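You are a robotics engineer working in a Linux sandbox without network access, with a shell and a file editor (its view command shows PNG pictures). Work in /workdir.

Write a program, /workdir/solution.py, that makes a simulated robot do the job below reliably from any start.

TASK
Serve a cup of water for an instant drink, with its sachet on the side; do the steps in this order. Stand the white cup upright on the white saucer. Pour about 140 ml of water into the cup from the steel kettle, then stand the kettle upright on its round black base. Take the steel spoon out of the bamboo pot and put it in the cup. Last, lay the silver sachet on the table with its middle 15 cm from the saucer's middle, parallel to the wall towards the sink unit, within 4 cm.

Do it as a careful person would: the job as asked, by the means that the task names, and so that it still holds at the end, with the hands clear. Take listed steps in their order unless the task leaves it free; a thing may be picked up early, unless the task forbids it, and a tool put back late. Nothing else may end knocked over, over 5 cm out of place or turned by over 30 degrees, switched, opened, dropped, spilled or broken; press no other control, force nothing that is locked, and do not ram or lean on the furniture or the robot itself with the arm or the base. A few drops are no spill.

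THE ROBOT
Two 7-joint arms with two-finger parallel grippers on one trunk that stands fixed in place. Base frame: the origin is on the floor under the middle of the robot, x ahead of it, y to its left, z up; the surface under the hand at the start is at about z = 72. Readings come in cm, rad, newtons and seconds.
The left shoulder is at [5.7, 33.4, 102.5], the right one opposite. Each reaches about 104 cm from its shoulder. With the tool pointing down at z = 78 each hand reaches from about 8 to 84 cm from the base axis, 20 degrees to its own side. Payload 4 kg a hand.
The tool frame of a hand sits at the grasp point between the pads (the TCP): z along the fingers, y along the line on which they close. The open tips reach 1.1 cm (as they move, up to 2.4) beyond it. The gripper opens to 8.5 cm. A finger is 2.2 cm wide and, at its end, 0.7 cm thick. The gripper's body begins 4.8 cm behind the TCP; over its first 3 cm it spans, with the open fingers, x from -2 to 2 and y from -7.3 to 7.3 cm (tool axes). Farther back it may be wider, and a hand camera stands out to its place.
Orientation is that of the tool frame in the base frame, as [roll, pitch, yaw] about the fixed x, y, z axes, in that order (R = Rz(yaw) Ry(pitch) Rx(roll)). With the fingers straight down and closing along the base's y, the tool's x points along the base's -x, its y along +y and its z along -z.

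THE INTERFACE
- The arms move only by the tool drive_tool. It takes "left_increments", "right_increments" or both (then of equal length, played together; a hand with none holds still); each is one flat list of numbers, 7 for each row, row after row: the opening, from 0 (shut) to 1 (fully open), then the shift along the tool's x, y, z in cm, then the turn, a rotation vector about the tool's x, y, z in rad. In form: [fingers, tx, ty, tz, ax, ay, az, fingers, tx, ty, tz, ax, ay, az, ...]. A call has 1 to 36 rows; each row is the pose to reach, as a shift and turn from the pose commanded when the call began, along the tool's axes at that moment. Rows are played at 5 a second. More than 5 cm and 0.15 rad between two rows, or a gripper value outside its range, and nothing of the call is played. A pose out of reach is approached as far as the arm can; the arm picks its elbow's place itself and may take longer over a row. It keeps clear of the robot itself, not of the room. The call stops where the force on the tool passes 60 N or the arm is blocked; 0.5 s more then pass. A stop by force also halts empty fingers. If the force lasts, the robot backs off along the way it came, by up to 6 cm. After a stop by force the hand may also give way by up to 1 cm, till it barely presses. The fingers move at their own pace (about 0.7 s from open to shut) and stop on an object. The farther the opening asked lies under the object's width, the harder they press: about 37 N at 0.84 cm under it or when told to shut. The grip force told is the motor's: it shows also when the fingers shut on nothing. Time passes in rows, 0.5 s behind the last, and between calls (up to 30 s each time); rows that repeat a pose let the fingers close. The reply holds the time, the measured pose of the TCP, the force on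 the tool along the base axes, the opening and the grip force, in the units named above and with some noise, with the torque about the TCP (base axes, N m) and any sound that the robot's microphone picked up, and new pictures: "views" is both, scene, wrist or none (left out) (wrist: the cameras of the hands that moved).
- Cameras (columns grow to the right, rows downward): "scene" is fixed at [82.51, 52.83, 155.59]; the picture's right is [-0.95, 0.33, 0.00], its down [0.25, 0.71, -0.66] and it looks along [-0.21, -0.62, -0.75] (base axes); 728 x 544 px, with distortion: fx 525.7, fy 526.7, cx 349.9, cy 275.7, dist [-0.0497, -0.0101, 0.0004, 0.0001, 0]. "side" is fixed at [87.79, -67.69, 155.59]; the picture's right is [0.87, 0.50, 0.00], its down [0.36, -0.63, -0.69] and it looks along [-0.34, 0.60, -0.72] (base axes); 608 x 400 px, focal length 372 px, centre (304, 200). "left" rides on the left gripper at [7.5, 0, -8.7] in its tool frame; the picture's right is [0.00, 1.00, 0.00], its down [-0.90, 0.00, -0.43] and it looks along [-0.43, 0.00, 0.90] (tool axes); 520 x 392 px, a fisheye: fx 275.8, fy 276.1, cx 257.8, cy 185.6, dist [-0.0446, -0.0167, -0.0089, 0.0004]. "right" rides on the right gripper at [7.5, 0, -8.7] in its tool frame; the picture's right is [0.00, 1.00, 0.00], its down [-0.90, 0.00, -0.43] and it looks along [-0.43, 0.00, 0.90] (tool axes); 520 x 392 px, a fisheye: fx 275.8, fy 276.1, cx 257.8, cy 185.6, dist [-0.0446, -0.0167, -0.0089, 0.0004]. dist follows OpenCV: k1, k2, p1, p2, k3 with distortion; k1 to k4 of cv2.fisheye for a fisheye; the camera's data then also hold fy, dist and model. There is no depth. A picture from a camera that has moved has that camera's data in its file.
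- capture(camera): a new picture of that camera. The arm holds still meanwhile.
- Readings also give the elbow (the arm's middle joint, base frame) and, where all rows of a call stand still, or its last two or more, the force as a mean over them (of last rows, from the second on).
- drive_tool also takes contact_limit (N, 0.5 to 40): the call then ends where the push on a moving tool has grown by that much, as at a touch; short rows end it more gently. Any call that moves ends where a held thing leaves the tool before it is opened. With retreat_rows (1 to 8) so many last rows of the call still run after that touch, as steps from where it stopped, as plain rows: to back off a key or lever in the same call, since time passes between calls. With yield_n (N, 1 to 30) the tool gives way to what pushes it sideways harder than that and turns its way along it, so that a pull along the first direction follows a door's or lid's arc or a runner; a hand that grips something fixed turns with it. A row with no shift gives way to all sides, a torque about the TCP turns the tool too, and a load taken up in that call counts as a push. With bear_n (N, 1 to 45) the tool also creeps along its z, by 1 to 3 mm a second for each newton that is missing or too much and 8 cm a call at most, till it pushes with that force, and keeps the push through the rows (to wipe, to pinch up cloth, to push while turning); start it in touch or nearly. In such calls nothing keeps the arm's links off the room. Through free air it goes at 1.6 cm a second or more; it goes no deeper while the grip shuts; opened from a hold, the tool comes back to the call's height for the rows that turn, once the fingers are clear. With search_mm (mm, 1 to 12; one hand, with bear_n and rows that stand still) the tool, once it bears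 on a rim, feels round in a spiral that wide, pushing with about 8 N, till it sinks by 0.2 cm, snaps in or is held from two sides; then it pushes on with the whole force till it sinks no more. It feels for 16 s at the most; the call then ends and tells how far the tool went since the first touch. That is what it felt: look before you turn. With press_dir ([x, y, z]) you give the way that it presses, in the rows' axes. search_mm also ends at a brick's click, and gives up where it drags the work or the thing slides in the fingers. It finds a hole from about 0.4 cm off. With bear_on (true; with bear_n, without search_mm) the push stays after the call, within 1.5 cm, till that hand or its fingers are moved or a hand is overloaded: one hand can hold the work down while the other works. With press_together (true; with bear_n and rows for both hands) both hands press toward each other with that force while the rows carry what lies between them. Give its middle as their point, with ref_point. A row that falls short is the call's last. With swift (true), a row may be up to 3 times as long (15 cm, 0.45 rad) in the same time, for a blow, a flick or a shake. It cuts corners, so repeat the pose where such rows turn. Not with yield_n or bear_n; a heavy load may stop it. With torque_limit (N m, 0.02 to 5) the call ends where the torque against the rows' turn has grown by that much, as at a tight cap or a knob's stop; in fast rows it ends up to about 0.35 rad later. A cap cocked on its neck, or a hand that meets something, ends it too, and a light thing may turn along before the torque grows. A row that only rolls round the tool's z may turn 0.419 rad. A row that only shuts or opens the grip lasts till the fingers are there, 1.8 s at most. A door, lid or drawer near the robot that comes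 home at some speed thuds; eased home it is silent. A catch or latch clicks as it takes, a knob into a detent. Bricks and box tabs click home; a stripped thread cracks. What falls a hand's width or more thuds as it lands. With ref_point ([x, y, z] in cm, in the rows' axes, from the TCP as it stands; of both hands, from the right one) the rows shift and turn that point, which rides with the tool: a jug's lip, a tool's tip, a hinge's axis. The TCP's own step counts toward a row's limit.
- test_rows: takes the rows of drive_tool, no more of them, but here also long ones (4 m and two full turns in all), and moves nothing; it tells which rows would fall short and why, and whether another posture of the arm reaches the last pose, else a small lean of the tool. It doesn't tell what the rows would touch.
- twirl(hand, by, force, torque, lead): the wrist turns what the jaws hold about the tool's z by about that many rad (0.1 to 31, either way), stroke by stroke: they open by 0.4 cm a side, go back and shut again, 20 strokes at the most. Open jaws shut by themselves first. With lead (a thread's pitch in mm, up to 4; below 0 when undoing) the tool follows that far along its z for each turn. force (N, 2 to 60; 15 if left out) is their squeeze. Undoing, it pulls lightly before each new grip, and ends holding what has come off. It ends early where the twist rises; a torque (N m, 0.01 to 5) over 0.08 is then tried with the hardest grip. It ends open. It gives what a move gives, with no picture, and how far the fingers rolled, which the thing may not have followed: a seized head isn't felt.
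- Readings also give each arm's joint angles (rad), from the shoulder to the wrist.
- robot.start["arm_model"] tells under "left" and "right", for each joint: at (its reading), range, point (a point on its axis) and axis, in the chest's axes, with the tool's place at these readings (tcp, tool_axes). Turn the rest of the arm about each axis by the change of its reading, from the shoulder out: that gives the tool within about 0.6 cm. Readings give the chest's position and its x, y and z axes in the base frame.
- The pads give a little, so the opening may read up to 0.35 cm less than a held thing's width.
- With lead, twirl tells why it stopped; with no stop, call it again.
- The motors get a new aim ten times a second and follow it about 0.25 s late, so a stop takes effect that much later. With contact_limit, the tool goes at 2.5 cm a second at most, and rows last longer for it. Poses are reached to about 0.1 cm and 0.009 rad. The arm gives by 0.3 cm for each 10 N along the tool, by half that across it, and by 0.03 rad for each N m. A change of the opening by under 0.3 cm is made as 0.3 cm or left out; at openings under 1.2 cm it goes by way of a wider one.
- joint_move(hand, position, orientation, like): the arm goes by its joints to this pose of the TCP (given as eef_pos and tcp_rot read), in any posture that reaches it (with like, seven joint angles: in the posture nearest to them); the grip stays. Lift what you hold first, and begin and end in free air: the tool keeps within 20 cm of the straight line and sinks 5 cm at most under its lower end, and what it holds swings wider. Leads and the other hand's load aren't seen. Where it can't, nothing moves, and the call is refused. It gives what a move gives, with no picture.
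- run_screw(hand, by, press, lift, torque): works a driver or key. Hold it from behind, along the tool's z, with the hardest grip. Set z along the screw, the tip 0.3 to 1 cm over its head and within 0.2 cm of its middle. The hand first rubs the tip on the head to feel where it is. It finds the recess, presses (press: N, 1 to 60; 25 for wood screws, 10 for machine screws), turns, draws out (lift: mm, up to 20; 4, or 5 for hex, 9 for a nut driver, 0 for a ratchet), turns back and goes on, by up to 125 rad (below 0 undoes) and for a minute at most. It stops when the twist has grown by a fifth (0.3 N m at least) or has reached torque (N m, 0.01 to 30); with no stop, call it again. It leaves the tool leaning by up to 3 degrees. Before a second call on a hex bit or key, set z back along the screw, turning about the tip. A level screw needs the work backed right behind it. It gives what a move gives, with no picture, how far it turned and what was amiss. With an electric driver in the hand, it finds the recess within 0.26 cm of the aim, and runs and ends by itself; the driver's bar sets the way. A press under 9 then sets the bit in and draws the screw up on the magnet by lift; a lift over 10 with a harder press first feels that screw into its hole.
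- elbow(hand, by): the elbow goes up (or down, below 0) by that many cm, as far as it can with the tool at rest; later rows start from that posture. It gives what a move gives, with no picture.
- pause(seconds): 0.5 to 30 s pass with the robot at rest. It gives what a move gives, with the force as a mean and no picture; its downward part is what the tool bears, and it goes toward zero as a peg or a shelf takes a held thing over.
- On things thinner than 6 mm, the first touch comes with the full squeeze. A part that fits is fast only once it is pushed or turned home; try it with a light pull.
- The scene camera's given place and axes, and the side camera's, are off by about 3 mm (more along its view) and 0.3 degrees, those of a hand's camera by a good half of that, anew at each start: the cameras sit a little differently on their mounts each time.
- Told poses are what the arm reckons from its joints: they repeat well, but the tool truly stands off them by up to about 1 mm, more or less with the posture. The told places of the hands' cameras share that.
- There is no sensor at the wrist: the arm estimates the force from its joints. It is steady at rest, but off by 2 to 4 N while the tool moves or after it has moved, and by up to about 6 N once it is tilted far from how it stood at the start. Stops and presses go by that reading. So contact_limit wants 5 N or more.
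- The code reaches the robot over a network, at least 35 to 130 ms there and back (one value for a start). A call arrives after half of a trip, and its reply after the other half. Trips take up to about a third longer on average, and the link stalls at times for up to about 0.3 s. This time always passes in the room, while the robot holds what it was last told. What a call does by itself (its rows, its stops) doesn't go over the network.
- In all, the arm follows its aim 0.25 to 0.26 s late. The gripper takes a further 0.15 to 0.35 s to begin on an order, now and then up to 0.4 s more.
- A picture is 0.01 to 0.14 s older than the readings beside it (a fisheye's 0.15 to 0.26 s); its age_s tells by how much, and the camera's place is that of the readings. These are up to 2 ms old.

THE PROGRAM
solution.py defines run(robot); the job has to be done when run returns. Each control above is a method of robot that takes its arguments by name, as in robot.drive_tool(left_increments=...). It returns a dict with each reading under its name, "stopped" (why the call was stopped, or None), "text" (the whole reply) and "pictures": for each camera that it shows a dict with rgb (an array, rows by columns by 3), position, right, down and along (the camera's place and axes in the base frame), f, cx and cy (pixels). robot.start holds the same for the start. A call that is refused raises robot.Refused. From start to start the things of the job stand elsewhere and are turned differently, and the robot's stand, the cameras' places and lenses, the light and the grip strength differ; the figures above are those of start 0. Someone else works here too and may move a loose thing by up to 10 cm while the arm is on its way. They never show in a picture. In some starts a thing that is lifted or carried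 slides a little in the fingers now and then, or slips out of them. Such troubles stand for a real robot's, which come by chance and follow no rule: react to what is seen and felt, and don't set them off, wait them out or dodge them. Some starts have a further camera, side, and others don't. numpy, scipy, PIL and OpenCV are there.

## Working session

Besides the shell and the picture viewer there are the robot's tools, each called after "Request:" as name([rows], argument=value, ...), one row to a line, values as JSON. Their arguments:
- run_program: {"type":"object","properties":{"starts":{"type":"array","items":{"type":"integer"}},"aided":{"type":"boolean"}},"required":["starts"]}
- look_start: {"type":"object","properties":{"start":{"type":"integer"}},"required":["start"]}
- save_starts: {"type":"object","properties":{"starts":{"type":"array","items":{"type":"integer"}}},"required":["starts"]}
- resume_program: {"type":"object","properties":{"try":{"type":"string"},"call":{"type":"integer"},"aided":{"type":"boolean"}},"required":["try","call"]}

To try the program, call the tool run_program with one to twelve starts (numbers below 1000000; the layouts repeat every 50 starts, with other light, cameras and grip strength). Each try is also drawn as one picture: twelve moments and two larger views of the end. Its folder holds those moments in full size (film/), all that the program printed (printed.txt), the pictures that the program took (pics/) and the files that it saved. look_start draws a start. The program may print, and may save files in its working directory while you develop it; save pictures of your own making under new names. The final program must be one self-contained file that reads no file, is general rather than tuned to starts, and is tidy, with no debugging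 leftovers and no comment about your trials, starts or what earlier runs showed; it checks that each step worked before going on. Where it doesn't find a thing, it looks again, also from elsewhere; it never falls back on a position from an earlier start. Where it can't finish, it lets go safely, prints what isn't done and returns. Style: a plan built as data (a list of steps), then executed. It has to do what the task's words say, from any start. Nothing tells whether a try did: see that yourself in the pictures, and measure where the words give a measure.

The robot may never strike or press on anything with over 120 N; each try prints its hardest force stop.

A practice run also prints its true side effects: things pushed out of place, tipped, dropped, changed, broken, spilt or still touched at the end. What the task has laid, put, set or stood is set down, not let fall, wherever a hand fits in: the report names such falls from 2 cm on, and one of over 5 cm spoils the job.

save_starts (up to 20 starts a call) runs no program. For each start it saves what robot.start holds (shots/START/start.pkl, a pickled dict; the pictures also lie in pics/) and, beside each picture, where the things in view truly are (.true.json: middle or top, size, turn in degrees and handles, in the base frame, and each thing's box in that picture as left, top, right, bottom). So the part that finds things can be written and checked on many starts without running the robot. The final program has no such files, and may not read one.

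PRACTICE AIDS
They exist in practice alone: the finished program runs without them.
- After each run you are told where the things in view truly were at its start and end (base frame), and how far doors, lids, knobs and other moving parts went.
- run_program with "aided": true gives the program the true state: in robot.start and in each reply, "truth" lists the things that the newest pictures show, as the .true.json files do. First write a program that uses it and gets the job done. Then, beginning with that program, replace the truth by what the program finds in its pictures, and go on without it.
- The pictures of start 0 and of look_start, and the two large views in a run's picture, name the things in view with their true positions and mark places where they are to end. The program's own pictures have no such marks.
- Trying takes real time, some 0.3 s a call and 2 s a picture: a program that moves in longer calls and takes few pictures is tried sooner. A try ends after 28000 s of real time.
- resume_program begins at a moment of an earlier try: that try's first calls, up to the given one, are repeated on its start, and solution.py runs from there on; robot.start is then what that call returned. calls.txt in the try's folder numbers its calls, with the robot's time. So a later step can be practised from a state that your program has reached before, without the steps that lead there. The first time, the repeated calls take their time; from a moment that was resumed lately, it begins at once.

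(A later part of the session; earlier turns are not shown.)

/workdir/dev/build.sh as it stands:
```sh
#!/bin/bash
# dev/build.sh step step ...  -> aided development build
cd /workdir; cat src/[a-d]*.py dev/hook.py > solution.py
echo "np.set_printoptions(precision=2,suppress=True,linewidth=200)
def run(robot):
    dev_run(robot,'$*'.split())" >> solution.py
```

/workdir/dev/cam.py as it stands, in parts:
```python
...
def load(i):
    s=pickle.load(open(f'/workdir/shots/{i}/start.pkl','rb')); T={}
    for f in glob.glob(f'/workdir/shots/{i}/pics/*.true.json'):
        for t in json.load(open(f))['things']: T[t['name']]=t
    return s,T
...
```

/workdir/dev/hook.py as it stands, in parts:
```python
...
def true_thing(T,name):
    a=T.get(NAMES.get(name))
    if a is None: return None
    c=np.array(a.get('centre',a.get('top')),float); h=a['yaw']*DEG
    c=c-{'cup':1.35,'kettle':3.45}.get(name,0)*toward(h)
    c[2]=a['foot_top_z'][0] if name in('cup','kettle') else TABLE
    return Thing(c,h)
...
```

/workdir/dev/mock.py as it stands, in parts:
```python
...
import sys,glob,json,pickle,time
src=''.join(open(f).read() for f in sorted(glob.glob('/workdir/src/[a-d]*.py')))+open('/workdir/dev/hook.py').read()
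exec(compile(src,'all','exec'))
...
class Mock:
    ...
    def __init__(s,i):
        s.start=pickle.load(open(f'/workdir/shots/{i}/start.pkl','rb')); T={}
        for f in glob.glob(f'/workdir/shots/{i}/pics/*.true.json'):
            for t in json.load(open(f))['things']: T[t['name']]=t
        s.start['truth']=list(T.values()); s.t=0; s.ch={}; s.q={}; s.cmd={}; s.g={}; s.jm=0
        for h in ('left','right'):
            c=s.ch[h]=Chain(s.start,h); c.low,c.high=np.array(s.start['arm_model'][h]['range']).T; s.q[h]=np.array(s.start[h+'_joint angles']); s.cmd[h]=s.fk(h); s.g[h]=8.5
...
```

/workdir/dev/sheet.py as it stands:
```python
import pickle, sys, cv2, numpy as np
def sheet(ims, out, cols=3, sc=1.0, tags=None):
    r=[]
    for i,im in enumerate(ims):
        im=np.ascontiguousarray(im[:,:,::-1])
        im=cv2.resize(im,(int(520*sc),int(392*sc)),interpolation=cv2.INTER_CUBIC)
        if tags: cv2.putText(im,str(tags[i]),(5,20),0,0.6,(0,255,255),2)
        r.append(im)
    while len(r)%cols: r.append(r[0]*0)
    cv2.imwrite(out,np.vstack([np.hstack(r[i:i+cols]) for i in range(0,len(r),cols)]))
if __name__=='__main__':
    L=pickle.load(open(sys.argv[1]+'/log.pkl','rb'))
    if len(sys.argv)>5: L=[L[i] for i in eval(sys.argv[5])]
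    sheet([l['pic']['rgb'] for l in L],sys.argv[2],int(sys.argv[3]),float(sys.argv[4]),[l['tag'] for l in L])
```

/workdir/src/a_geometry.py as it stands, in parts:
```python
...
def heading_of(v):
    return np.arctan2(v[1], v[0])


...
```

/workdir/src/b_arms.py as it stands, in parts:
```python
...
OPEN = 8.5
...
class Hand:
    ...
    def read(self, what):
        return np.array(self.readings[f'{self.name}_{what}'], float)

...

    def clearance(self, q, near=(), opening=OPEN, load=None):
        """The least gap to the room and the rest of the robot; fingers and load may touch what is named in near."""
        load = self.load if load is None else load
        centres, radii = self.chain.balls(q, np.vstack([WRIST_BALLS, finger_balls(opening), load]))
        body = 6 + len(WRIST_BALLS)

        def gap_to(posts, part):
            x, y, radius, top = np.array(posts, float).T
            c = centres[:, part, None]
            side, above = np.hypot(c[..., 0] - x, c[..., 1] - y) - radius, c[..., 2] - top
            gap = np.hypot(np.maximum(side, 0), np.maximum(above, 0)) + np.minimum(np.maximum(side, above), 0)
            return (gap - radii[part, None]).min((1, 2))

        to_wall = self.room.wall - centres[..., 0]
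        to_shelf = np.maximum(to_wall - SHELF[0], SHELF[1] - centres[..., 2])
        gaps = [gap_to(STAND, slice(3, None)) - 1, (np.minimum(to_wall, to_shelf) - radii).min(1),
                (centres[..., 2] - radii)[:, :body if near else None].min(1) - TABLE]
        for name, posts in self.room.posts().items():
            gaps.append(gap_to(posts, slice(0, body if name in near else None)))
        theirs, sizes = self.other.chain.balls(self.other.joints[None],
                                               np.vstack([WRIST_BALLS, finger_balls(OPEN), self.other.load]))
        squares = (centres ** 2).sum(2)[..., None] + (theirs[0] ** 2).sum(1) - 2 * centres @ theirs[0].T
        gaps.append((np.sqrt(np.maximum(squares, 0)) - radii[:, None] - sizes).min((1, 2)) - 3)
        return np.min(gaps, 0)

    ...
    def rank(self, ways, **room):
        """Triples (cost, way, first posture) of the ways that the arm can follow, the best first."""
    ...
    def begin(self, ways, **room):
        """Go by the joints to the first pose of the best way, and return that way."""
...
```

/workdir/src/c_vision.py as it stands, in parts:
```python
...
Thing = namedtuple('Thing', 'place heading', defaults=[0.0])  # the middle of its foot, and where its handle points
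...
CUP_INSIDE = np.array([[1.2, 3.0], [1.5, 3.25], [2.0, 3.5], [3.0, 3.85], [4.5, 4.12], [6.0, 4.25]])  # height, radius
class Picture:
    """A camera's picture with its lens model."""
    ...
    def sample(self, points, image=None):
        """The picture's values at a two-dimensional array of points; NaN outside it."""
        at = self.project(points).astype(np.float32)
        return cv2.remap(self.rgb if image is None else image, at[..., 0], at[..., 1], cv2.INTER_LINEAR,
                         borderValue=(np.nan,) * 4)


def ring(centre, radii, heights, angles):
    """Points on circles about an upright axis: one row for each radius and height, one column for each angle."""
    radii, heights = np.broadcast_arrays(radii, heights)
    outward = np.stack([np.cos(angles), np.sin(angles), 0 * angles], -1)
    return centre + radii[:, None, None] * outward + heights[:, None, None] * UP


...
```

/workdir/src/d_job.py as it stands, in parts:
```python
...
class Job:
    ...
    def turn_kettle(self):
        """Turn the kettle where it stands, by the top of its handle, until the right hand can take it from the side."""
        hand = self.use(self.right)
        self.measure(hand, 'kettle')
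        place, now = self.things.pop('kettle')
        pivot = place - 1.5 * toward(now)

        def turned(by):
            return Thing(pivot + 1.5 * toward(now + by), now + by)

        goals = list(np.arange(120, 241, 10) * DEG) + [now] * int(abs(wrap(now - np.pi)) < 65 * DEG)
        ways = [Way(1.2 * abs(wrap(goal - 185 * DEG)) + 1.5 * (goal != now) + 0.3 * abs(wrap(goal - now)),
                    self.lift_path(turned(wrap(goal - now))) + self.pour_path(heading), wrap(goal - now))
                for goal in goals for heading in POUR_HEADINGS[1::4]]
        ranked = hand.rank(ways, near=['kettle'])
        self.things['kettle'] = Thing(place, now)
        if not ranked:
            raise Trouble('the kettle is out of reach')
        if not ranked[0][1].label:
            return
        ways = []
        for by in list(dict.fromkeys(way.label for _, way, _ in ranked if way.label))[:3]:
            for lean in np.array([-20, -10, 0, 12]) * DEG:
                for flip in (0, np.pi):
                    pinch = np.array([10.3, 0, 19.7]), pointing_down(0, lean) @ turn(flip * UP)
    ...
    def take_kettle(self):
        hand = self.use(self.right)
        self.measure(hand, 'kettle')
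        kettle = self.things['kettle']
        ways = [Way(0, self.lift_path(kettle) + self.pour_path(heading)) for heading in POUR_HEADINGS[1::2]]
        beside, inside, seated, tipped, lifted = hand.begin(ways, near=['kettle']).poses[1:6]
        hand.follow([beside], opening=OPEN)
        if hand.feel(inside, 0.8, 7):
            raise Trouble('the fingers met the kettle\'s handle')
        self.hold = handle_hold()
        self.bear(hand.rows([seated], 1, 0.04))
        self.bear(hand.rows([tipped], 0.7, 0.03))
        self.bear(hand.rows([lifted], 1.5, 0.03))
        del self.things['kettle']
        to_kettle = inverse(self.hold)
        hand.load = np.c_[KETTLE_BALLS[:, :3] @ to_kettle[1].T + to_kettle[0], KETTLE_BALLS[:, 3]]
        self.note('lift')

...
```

```bash
cd /workdir && python3 - <<'E'
p='src/b_arms.py'; s=open(p).read()
s=s.replace('''    def clearance(self, q, near=(), opening=OPEN, load=None):
        """The least gap to the room and the rest of the robot; fingers and load may touch what is named in near."""
''','''    def clearance(self, q, near=(), taken=None, opening=OPEN, load=None):
        """The least gap to the room and the rest of the robot.

        Fingers and load may touch the things named in near, and the thing named by taken is left out.
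        """
''')
s=s.replace('''            gaps.append(gap_to(posts, slice(0, body if name in near else None)))
''','''            if name != taken:
                gaps.append(gap_to(posts, slice(0, body if name in near else None)))
''')
s=s.replace(":body if near else None]",":body if near or taken else None]")
open(p,'w').write(s)
p='src/d_job.py'; s=open(p).read()
s=s.replace("hand.begin(ways, near=['kettle']).poses[1:6]","hand.begin(ways, taken='kettle').poses[1:6]")
s=s.replace("place, now = self.things.pop('kettle')","place, now = self.things['kettle']")
s=s.replace("""        ranked = hand.rank(ways, near=['kettle'])
        self.things['kettle'] = Thing(place, now)
""","""        ranked = hand.rank(ways, taken='kettle')
""")
open(p,'w').write(s)
E
cat > dev/mockall.sh <<'E'
#!/bin/bash
cd /workdir; export OMP_NUM_THREADS=1
(python3 dev/mock.py 'range(25)' $* > /tmp/a.txt 2>&1 & python3 dev/mock.py 'range(25,50)' $* > /tmp/b.txt 2>&1; wait); cat /tmp/a.txt /tmp/b.txt > /tmp/mock.txt; grep -A1 TROUBLE /tmp/mock.txt | grep -v '^--' | cut -c1-130 | head -${N:-20}; grep -E '^bad|Error' /tmp/mock.txt; grep -o 'sim [0-9]*' /tmp/mock.txt | awk '{s+=$2; if($2>m)m=$2} END{print "mean sim",s/NR,"max",m}'
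E
chmod +x dev/mockall.sh; dev/mockall.sh survey cup_to_saucer turn_kettle take_kettle pour kettle_to_base; head -12 /tmp/mock.txt
```

```text
bad []
bad []
mean sim 140.22 max 156
0: -46 210 140 sim 134 (jm 9) cpu 3 kettle 140
1: -140 220 160 sim 150 (jm 12) cpu 3 kettle 160
2: 146 230 140 sim 153 (jm 23) cpu 3 kettle 140
3: -27 200 150 sim 139 (jm 18) cpu 3 kettle 150
4: 127 200 140 sim 139 (jm 7) cpu 3 kettle 140
5: 136 200 170 sim 147 (jm 20) cpu 3 kettle 170
6: -107 220 150 sim 145 (jm 10) cpu 3 kettle 150
7: 146 240 160 sim 144 (jm 6) cpu 3 kettle 160
8: 140 200 140 sim 141 (jm 2) cpu 3 kettle 140
9: -146 200 140 sim 151 (jm 20) cpu 3 kettle 140
10: 91 200 130 sim 149 (jm 4) cpu 3 kettle 130
11: 200 140 sim 123 (jm 18) cpu 2 kettle 140
```

```bash
cd /workdir && dev/build.sh survey cup_to_saucer turn_kettle take_kettle pour kettle_to_base
```

```text
(no output)
```

Request:
run_program(starts=[19,48], aided=true)

```text
start 19: the program ran to its end; ended at 146 s after 115 calls; force stops 0; side effects: none; picture: runs/019_start19/film.png
truly, at the start (base frame, cm): cup middle [63.2, 36.0, 75.0], turned -9.0 degrees; saucer middle [57.6, 16.9, 72.9], turned -90.0 degrees; electric kettle middle [57.7, -35.1, 82.9], turned -169.0 degrees; kettle base top [91.1, -29.9, 73.6], turned -138.0 degrees; spoon middle [73.7, 16.1, 79.9], turned 142.0 degrees; drink sachet middle [96.4, -10.6, 72.5], turned -142.0 degrees; pale worktable top top [72.7, -14.0, 72.0], turned -90.0 degrees; kettle switch middle [50.7, -36.5, 93.7], turned to 0.0 degrees (shut 0.0, open 14.0); kettle lid middle [61.1, -34.4, 92.6], turned to -0.0 degrees (shut 0.0, open 78.0)
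truly, at the end (base frame, cm): cup middle [58.4, 17.0, 75.5], turned -11.0 degrees; saucer middle [57.6, 16.9, 72.9], turned -90.0 degrees; electric kettle middle [88.8, -27.1, 85.1], turned 156.0 degrees; kettle base top [91.1, -29.9, 73.6], turned -138.0 degrees; spoon middle [73.7, 16.1, 79.9], turned 142.0 degrees; drink sachet middle [96.4, -10.6, 72.5], turned -142.0 degrees; pale worktable top top [72.7, -14.0, 72.0], turned -90.0 degrees; kettle switch middle [81.6, -22.9, 95.1], turned to 0.0 degrees (shut 0.0, open 14.0); kettle lid middle [91.4, -27.3, 95.2], turned to -0.0 degrees (shut 0.0, open 78.0); kettle base middle [91.1, -29.9, 73.2], turned -138.0 degrees; mug middle [88.0, -52.0, 76.7], turned -150.0 degrees; kettle plug middle [109.2, -42.0, 86.0], turned -90.0 degrees; tear strip middle [98.9, -13.9, 72.5], turned -142.0 degrees; kettle base cord middle [104.6, -40.7, 74.2]; sugar pourer middle [102.0, -56.0, 78.7], turned -70.0 degrees
truly, parts that move: kettle switch turns from 0 (shut) to 14 (open) degrees: 0 at the start, 0 to 0 on the way, 0 at the end; kettle lid turns from 0 (shut) to 78 (open) degrees: -0 at the start, -0 to -0 on the way, -0 at the end
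0 r-0 t-5.0 y-0 sp [ 0.5 -0.1  0.7] crook [12.2  0.2 16.1] g2.6/16
  roll     t88 tilt 53.8 r-0 t-5.2 y-0 sp [ 0.6 -0.1  0.7] crook [12.2  0.2 16.2] g2.6/41
  59.0:0   t88 tilt 53.8 r-0 t-5.2 y-0 sp [ 0.6 -0.1  0.7] crook [12.2  0.2 16.2] g2.6/41
  60.5:0   t89 tilt 54.8 r-0 t-5.7 y-0 sp [ 0.7 -0.1  0.8] crook [12.2  0.3 16.2] g2.6/41
  62.0:0   t90 tilt 56.3 r-0 t-5.7 y-0 sp [ 0.8 -0.   0.8] crook [12.2  0.2 16.1] g2.6/41
  63.5:0   t91 tilt 58.1 r-0 t-5.4 y-0 sp [ 0.6 -0.1  0.8] crook [12.2  0.2 16.1] g2.6/41
  65.0:0   t92 tilt 59.1 r-0 t-5.9 y-0 sp [0.9 0.  0.8] crook [12.2  0.3 16.1] g2.6/41
  66.5:0   t94 tilt 60.5 r-0 t-6.0 y-0 sp [0.8 0.  0.8] crook [12.2  0.3 16.2] g2.6/41
  68.0:0   t95 tilt 62.0 r-0 t-6.0 y-0 sp [0.9 0.2 0.8] crook [12.2  0.3 16.1] g2.6/41
  69.5:0   t96 tilt 63.3 r-0 t-6.2 y0 sp [0.9 0.2 0.9] crook [12.2  0.3 16.1] g2.6/40
  71.0:0   t97 tilt 64.6 r-0 t-6.4 y-0 sp [1.1 0.2 0.9] crook [12.2  0.3 16.1] g2.6/41
  72.5:0   t98 tilt 66.1 r0 t-6.4 y-0 sp [1.  0.2 0.9] crook [12.2  0.3 16.2] g2.6/41
  74.0:0   t99 tilt 67.7 r-0 t-6.3 y-0 sp [1.1 0.2 0.9] crook [12.2  0.3 16.1] g2.6/40
  75.5:0   t100 tilt 68.1 r0 t-7.4 y1 sp [1.2 0.7 1.2] crook [12.3  0.2 16.1] g2.6/40
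  77.0:0   t102 tilt 69.8 r1 t-7.2 y1 sp [0.9 1.1 1.3] crook [12.2  0.7 16.1] g2.6/41
  78.5:0   t103 tilt 71.5 r1 t-7.0 y1 sp [0.9 1.2 1.2] crook [12.1  0.6 16.1] g2.6/41
  80.0:21  t104 tilt 72.9 r-0 t-7.1 y1 sp [0.9 1.  1.2] crook [12.2  0.7 16.1] g2.6/41
  80.0:0   t106 tilt 72.9 r0 t-7.1 y1 sp [0.9 1.1 1.2] crook [12.2  0.6 16.1] g2.6/41
  81.5:171 t107 tilt 74.3 r0 t-7.2 y1 sp [0.9 1.2 1.2] crook [12.2  0.7 16.1] g2.6/41
  roll     t113 tilt 52.7 r4 t-6.3 y3 sp [-0.3  1.7  1.4] crook [12.2  0.8 16.1] g2.6/22
  roll     t115 tilt 53.2 r4 t-5.8 y2 sp [-0.3  1.5  1. ] crook [12.2  0.6 16.1] g4.0/5
  roll     t116 tilt 52.3 r3 t-6.7 y2 sp [-0.1  1.3  1.4] crook [12.2  0.6 16.1] g4.5/4
  roll     t118 tilt 51.0 r3 t-8.0 y1 sp [0.4 1.4 1.7] crook [12.2  0.3 16.1] g5.8/2
  roll     t120 tilt 51.9 r1 t-7.1 y2 sp [0.3 1.2 1.5] crook [12.2 -0.2 16.1] g7.6/0
  roll     t121 tilt 51.5 r1 t-7.5 y2 sp [0.3 1.2 1.6] crook [12.1 -0.6 16. ] g8.5/0
  back 201 t125 tilt 7.8 r2 t-5.4 y3 sp [-1.1  0.9  0.9] crook [12.  -0.6 16.1] g8.6/2
  over     t134 tilt 8.0 r2 t-5.1 y5 sp [0.6 2.3 0.5] crook [12.  -0.5 16. ] g8.5/1
  toe      t136 tilt 7.8 r2 t-5.4 y5 sp [0.5 2.2 0.7] crook [12.  -0.5 16.1] g8.5/1
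  down     t140 tilt 8.1 r4 t-6.8 y6 sp [0.7 3.4 1.9] crook [12.2 -0.  15.2] g8.5/0

start 48: the program ran to its end; ended at 158 s after 126 calls; force stops 0; side effects: none; picture: runs/019_start48/film.png
truly, at the start (base frame, cm): cup middle [47.7, 27.0, 75.0], turned 13.0 degrees; saucer middle [51.3, 8.9, 72.9], turned -90.0 degrees; electric kettle middle [50.7, -39.9, 82.9], turned -127.0 degrees; kettle base top [80.2, -23.9, 73.6], turned -154.0 degrees; spoon middle [73.7, 21.1, 79.9], turned 142.0 degrees; drink sachet middle [88.7, -6.8, 72.5], turned 151.0 degrees; pale worktable top top [72.7, -9.0, 72.0], turned -90.0 degrees; kettle lid middle [52.9, -37.1, 92.6], turned to -0.0 degrees (shut 0.0, open 78.0); kettle switch middle [46.5, -45.6, 93.7], turned to 0.0 degrees (shut 0.0, open 14.0); bamboo pot middle [75.0, 20.0, 77.0], turned -90.0 degrees; kettle base middle [80.2, -23.9, 73.2], turned -154.0 degrees
truly, at the end (base frame, cm): cup middle [52.6, 8.2, 75.6], turned 17.0 degrees; saucer middle [51.3, 8.9, 72.9], turned -90.0 degrees; electric kettle middle [76.8, -25.0, 85.2], turned 148.0 degrees; kettle base top [80.2, -23.9, 73.6], turned -154.0 degrees; spoon middle [73.7, 21.1, 79.9], turned 142.0 degrees; drink sachet middle [88.7, -6.8, 72.5], turned 151.0 degrees; pale worktable top top [72.7, -9.0, 72.0], turned -90.0 degrees; kettle switch middle [70.2, -21.8, 95.9], turned to 0.0 degrees (shut 0.0, open 14.0); kettle lid middle [79.3, -27.4, 95.0], turned to -0.0 degrees (shut 0.0, open 78.0); kettle base middle [80.2, -23.9, 73.2], turned -154.0 degrees; mug middle [88.0, -47.0, 76.7], turned -150.0 degrees; tear strip middle [86.7, -10.5, 72.5], turned 151.0 degrees; kettle base cord middle [95.2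, -36.7, 75.1]
truly, parts that move: kettle lid turns from 0 (shut) to 78 (open) degrees: -0 at the start, -0 to -0 on the way, -0 at the end; kettle switch turns from 0 (shut) to 14 (open) degrees: 0 at the start, 0 to 0 on the way, 0 at the end; kitchen scale tare button slides from 0 (shut) to 2 (open) mm: -0 at the start, -0 to -0 on the way, -0 at the end
     t101 tilt 56.7 r-3 t-2.3 y-2 sp [ 1.  -0.6  0.4] crook [12.3  0.5 15. ] g2.7/20
  59.0:0   t101 tilt 56.7 r-3 t-2.3 y-2 sp [ 1.  -0.6  0.4] crook [12.3  0.5 15. ] g2.7/20
  60.5:0   t102 tilt 55.9 r-3 t-4.6 y-2 sp [ 1.4 -0.2  0.9] crook [12.3  0.5 15.1] g2.6/18
  62.0:0   t103 tilt 57.3 r-3 t-4.7 y-2 sp [ 1.5 -0.1  1. ] crook [12.3  0.5 15.1] g2.6/18
  63.5:0   t104 tilt 58.3 r-3 t-5.2 y-2 sp [ 1.7 -0.1  1.1] crook [12.3  0.6 15. ] g2.6/18
  65.0:0   t105 tilt 59.8 r-3 t-5.2 y-2 sp [ 1.7 -0.   1. ] crook [12.4  0.5 15. ] g2.6/18
  66.5:0   t106 tilt 61.1 r-3 t-5.4 y-2 sp [ 1.7 -0.   1. ] crook [12.4  0.5 15.1] g2.6/17
  68.0:0   t108 tilt 62.5 r-3 t-5.5 y-2 sp [1.9 0.1 1. ] crook [12.3  0.5 15. ] g2.6/18
  69.5:0   t109 tilt 63.7 r-3 t-5.8 y-2 sp [2.  0.1 1.1] crook [12.3  0.6 15. ] g2.6/18
  71.0:0   t110 tilt 65.2 r-3 t-5.8 y-2 sp [2.  0.1 1. ] crook [12.3  0.5 15. ] g2.6/17
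  72.5:0   t111 tilt 66.2 r-3 t-6.3 y-2 sp [2.1 0.2 1.1] crook [12.3  0.5 15.1] g2.6/18
  74.0:0   t112 tilt 67.7 r-3 t-6.3 y-2 sp [2.2 0.2 1.1] crook [12.3  0.5 15. ] g2.6/18
  75.5:0   t113 tilt 69.2 r-3 t-6.3 y-2 sp [2.2 0.3 1.2] crook [12.3  0.5 15. ] g2.6/17
  77.0:53  t114 tilt 70.6 r-3 t-6.4 y-1 sp [2.2 0.4 1.1] crook [12.3  0.5 15. ] g2.6/18
  77.0:90  t116 tilt 71.0 r-3 t-6.0 y-2 sp [2.1 0.2 1.1] crook [12.3  0.6 15. ] g2.6/17
  77.0:120 t117 tilt 71.0 r-3 t-6.0 y-2 sp [2.1 0.2 1.1] crook [12.3  0.6 15. ] g2.6/18
  77.0:133 t119 tilt 70.9 r-3 t-6.1 y-2 sp [2.1 0.2 1.1] crook [12.3  0.6 15. ] g2.6/17
  77.0:146 t120 tilt 70.8 r-3 t-6.1 y-2 sp [2.1 0.2 1.2] crook [12.3  0.6 15. ] g2.6/18
  roll     t125 tilt 53.2 r-3 t-5.8 y-2 sp [ 1.3 -0.4  1.3] crook [12.3  0.3 15.6] g2.6/17
  roll     t127 tilt 53.3 r-3 t-5.7 y-2 sp [ 1.  -0.7  0.8] crook [12.3  0.  16.1] g4.1/5
  roll     t129 tilt 53.2 r-3 t-5.8 y-2 sp [ 1.  -0.8  0.9] crook [12.2 -0.  16.1] g4.7/4
  roll     t131 tilt 55.2 r-4 t-3.8 y-2 sp [ 0.6 -1.4  0.5] crook [12.2 -0.2 16.1] g5.6/2
  roll     t133 tilt 54.2 r-5 t-4.8 y-3 sp [ 1.  -1.6  0.7] crook [12.2 -0.7 16.1] g7.6/0
  roll     t134 tilt 51.7 r-6 t-7.2 y-4 sp [ 1.8 -1.6  1.4] crook [12.2 -1.  15.9] g8.4/0
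  back 160 t138 tilt 8.5 r-4 t-5.1 y-10 sp [ 1.3 -4.   0.6] crook [12.2 -1.  15.9] g8.5/1
  over     t148 tilt 8.5 r-4 t-4.7 y-13 sp [-2.8 -4.5  0.5] crook [12.2 -1.  16. ] g8.6/0
  toe      t150 tilt 8.5 r-4 t-4.8 y-14 sp [-2.9 -4.7  0.6] crook [12.3 -1.  16. ] g8.5/0
  down     t152 tilt 6.3 r-2 t-6.1 y-13 sp [-2.9 -3.8  1.8] crook [12.3 -0.4 15.3] g8.5/0
```

```bash
cd /workdir && head -9 runs/019_start19/printed.txt; head -9 runs/019_start48/printed.txt; python3 - <<'E'
import pickle,sys,cv2,numpy as np
sys.path.insert(0,'dev')
from sheet import sheet
ims=[];tags=[]
for r in ('019_start19','019_start48'):
    L=[l for l in pickle.load(open(f'runs/{r}/log.pkl','rb')) if l['cam']=='left'][3:]
    for l in [L[0]]+L[-6:] if r.endswith('48') else [L[0]]+L[-7:-2]+L[-1:]:
        ims.append(cv2.resize(l['pic']['rgb'][110:260,160:360],(520,392),interpolation=cv2.INTER_CUBIC)); tags.append(l['tag'])
sheet(ims,'pics/a.png',4,0.7,tags)
E
```

```text
  lift     t61 tilt 14.3 r-0 t1.3 y-4 sp [ 0.3 -1.7 -0.8] crook [12.4 -0.9 15.1] g8.6/0
  hang     t76 tilt 53.2 r-1 t-5.8 y0 sp [0.8 0.2 1. ] crook [12.3 -1.  15.9] g8.5/0
  roll     t78 tilt 51.7 r0 t-7.3 y-1 sp [ 1.2 -0.   1.3] crook [12.2 -0.7 16.1] g7.6/1
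  roll     t80 tilt 51.1 r1 t-7.9 y-0 sp [1.1 0.2 1.5] crook [12.2 -0.2 16.1] g5.8/3
  roll     t82 tilt 52.0 r0 t-7.0 y0 sp [0.9 0.4 1.2] crook [12.3  0.  16.1] g4.7/4
  roll     t84 tilt 54.7 r-0 t-4.3 y-0 sp [ 0.3 -0.2  0.5] crook [12.2  0.1 16.1] g3.9/6
  roll     t86 tilt 54.0 r-0 t-5.0 y-0 sp [ 0.5 -0.1  0.7] crook [12.2  0.2 16.1] g2.6/16
  roll     t88 tilt 53.8 r-0 t-5.2 y-0 sp [ 0.6 -0.1  0.7] crook [12.2  0.2 16.2] g2.6/41
  59.0:0   t88 tilt 53.8 r-0 t-5.2 y-0 sp [ 0.6 -0.1  0.7] crook [12.2  0.2 16.2] g2.6/41
  lift     t74 tilt 14.5 r0 t1.5 y-4 sp [ 0.2 -1.3 -0.8] crook [12.4 -0.8 15. ] g8.6/1
  hang     t90 tilt 57.5 r-0 t-1.5 y-1 sp [0.5 0.  0.2] crook [12.4 -0.7 14.9] g8.4/0
  roll     t92 tilt 57.3 r-1 t-1.7 y-1 sp [ 0.7 -0.2  0.3] crook [12.4 -0.4 14.9] g7.6/1
  roll     t94 tilt 56.5 r-2 t-2.5 y-2 sp [ 1.  -0.3  0.5] crook [12.3  0.1 14.9] g5.9/3
  roll     t96 tilt 55.5 r-3 t-3.4 y-3 sp [ 1.4 -0.5  0.8] crook [12.4  0.3 15. ] g4.8/4
  roll     t97 tilt 55.6 r-4 t-3.3 y-3 sp [ 1.4 -0.7  0.6] crook [12.4  0.4 15. ] g4.1/6
  roll     t99 tilt 56.8 r-3 t-2.2 y-2 sp [ 1.  -0.6  0.3] crook [12.3  0.5 15. ] g2.7/20
  roll     t101 tilt 56.7 r-3 t-2.3 y-2 sp [ 1.  -0.6  0.4] crook [12.3  0.5 15. ] g2.7/20
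  59.0:0   t101 tilt 56.7 r-3 t-2.3 y-2 sp [ 1.  -0.6  0.4] crook [12.3  0.5 15. ] g2.7/20
```

View /workdir/pics/a.png

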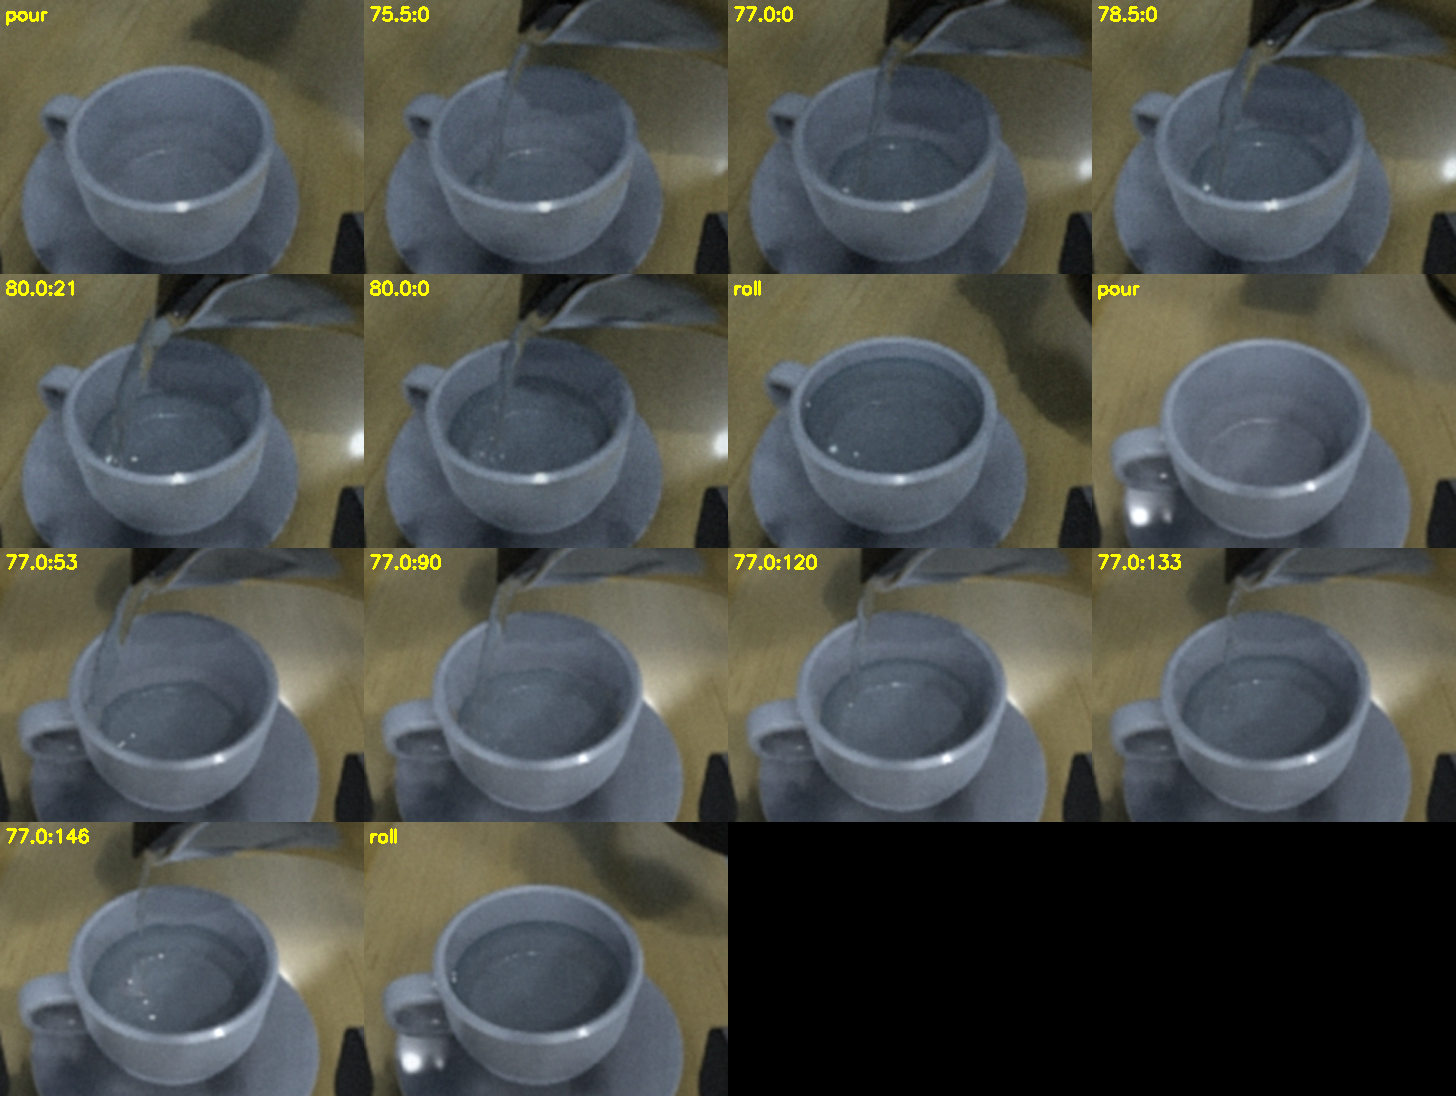

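```bash
cd /workdir && cat > dev/env.py <<'E'
import sys,glob,json,pickle,time
src=''.join(open(f).read() for f in sorted(glob.glob('/workdir/src/[a-d]*.py')))+open('/workdir/dev/hook.py').read()
exec(compile(src,'all','exec'))
np.set_printoptions(precision=2,suppress=True,linewidth=200)
def logs(run): return pickle.load(open(glob.glob(f'/workdir/runs/{run}*')[0]+'/log.pkl','rb'))
def shots(i):
    s=pickle.load(open(f'/workdir/shots/{i}/start.pkl','rb')); T={}
    for f in glob.glob(f'/workdir/shots/{i}/pics/*.true.json'):
        for t in json.load(open(f))['things']: T[t['name']]=t
    return s,T
def tile(ims,out,cols,tags=None,size=None):
    r=[]
    for i,im in enumerate(ims):
        im=np.clip(np.nan_to_num(im),0,255).astype(np.uint8)
        im=np.ascontiguousarray(im[:,:,::-1] if im.ndim==3 else np.dstack([im]*3))
        if size: im=cv2.resize(im,size,interpolation=cv2.INTER_AREA if size[0]<im.shape[1] else cv2.INTER_CUBIC)
        if tags: cv2.putText(im,str(tags[i]),(3,13),0,0.45,(0,255,255),1)
        r.append(im)
    while len(r)%cols: r.append(r[0]*0)
    cv2.imwrite(out,np.vstack([np.hstack(r[i:i+cols]) for i in range(0,len(r),cols)]))
E
cat > /tmp/t.py <<'E'
exec(open('dev/env.py').read())
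for r in ('019_start19','019_start48'):
    L=[l for l in logs(r) if l['cam']=='left'][3:]
    print(L[-1]['truth']['cup'])
    cup=true_thing(L[0]['truth'],'cup').place
    h=np.arange(0.0,6.1,0.4); rad=np.interp(h,*CUP_INSIDE.T)
    E=Picture(L[1]['pic'])
    for l in (L[-6],L[-4],L[-1]):
        P=Picture(l['pic']); wall=ring(cup,rad,h,heading_of(cup-P.eye)+np.linspace(0,-0.9,31))
        d=np.log(E.sample(wall).mean(1)/P.sample(wall).mean(1))*100
        print(l['tag']); print(d.mean(1).round().astype(int)); print((d[:,0]-d[:,1:].mean(1)).round().astype(int))
E
python3 /tmp/t.py
```

```text
{'name': 'cup', 'centre': [58.4, 17.0, 75.5], 'size': [12.1, 9.4, 6.0], 'yaw': -11.0, 'tilt': 0, 'foot_top_z': [72.5, 78.5], 'handles': [[64.0, 15.9, 76.7]]}
77.0:0
[17 16 16 18 22 19 10 15 28 31 35 35 36 38 45 49]
[3 4 5 5 8 4 1 1 3 2 2 3 3 4 4 5]
80.0:21
[ 4  4  6  6  4  8 15 21 31 30 32 30 26 26 34 35]
[3 3 3 4 4 3 4 5 5 2 4 3 2 3 3 4]
roll
[ 13  18  16  15  11  11  18  23  15  15  20  23  21  15   1 -10]
[ 3  3  4  5  4  3  4  3  3  3  3  5  6  6  1 -1]
{'name': 'cup', 'centre': [52.6, 8.2, 75.6], 'size': [12.1, 9.4, 6.0], 'yaw': 17.0, 'tilt': 3, 'foot_top_z': [72.3, 79.0], 'handles': [[58.0, 9.9, 76.7]]}
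77.0:53
[10 11  9  8  9  9 11  2  0  1  1  2  7 11 15 17]
[ 3  5  4  4  4  4  4  0  0  0  0 -1  0  1  0  1]
77.0:120
[ 5  4  4  2  2 -5  2 10  7 14  7  2  0  4  7 11]
[ 4  2  3  3  3  2  3  3  3  5  1 -1 -1  0  0  0]
roll
[17 18 16 16 18  8 11 19 16 12 21 29  6  3  2  2]
[ 3  3  4  4  4  3  3  2  2  2  4  7  0  0 -1  0]
```

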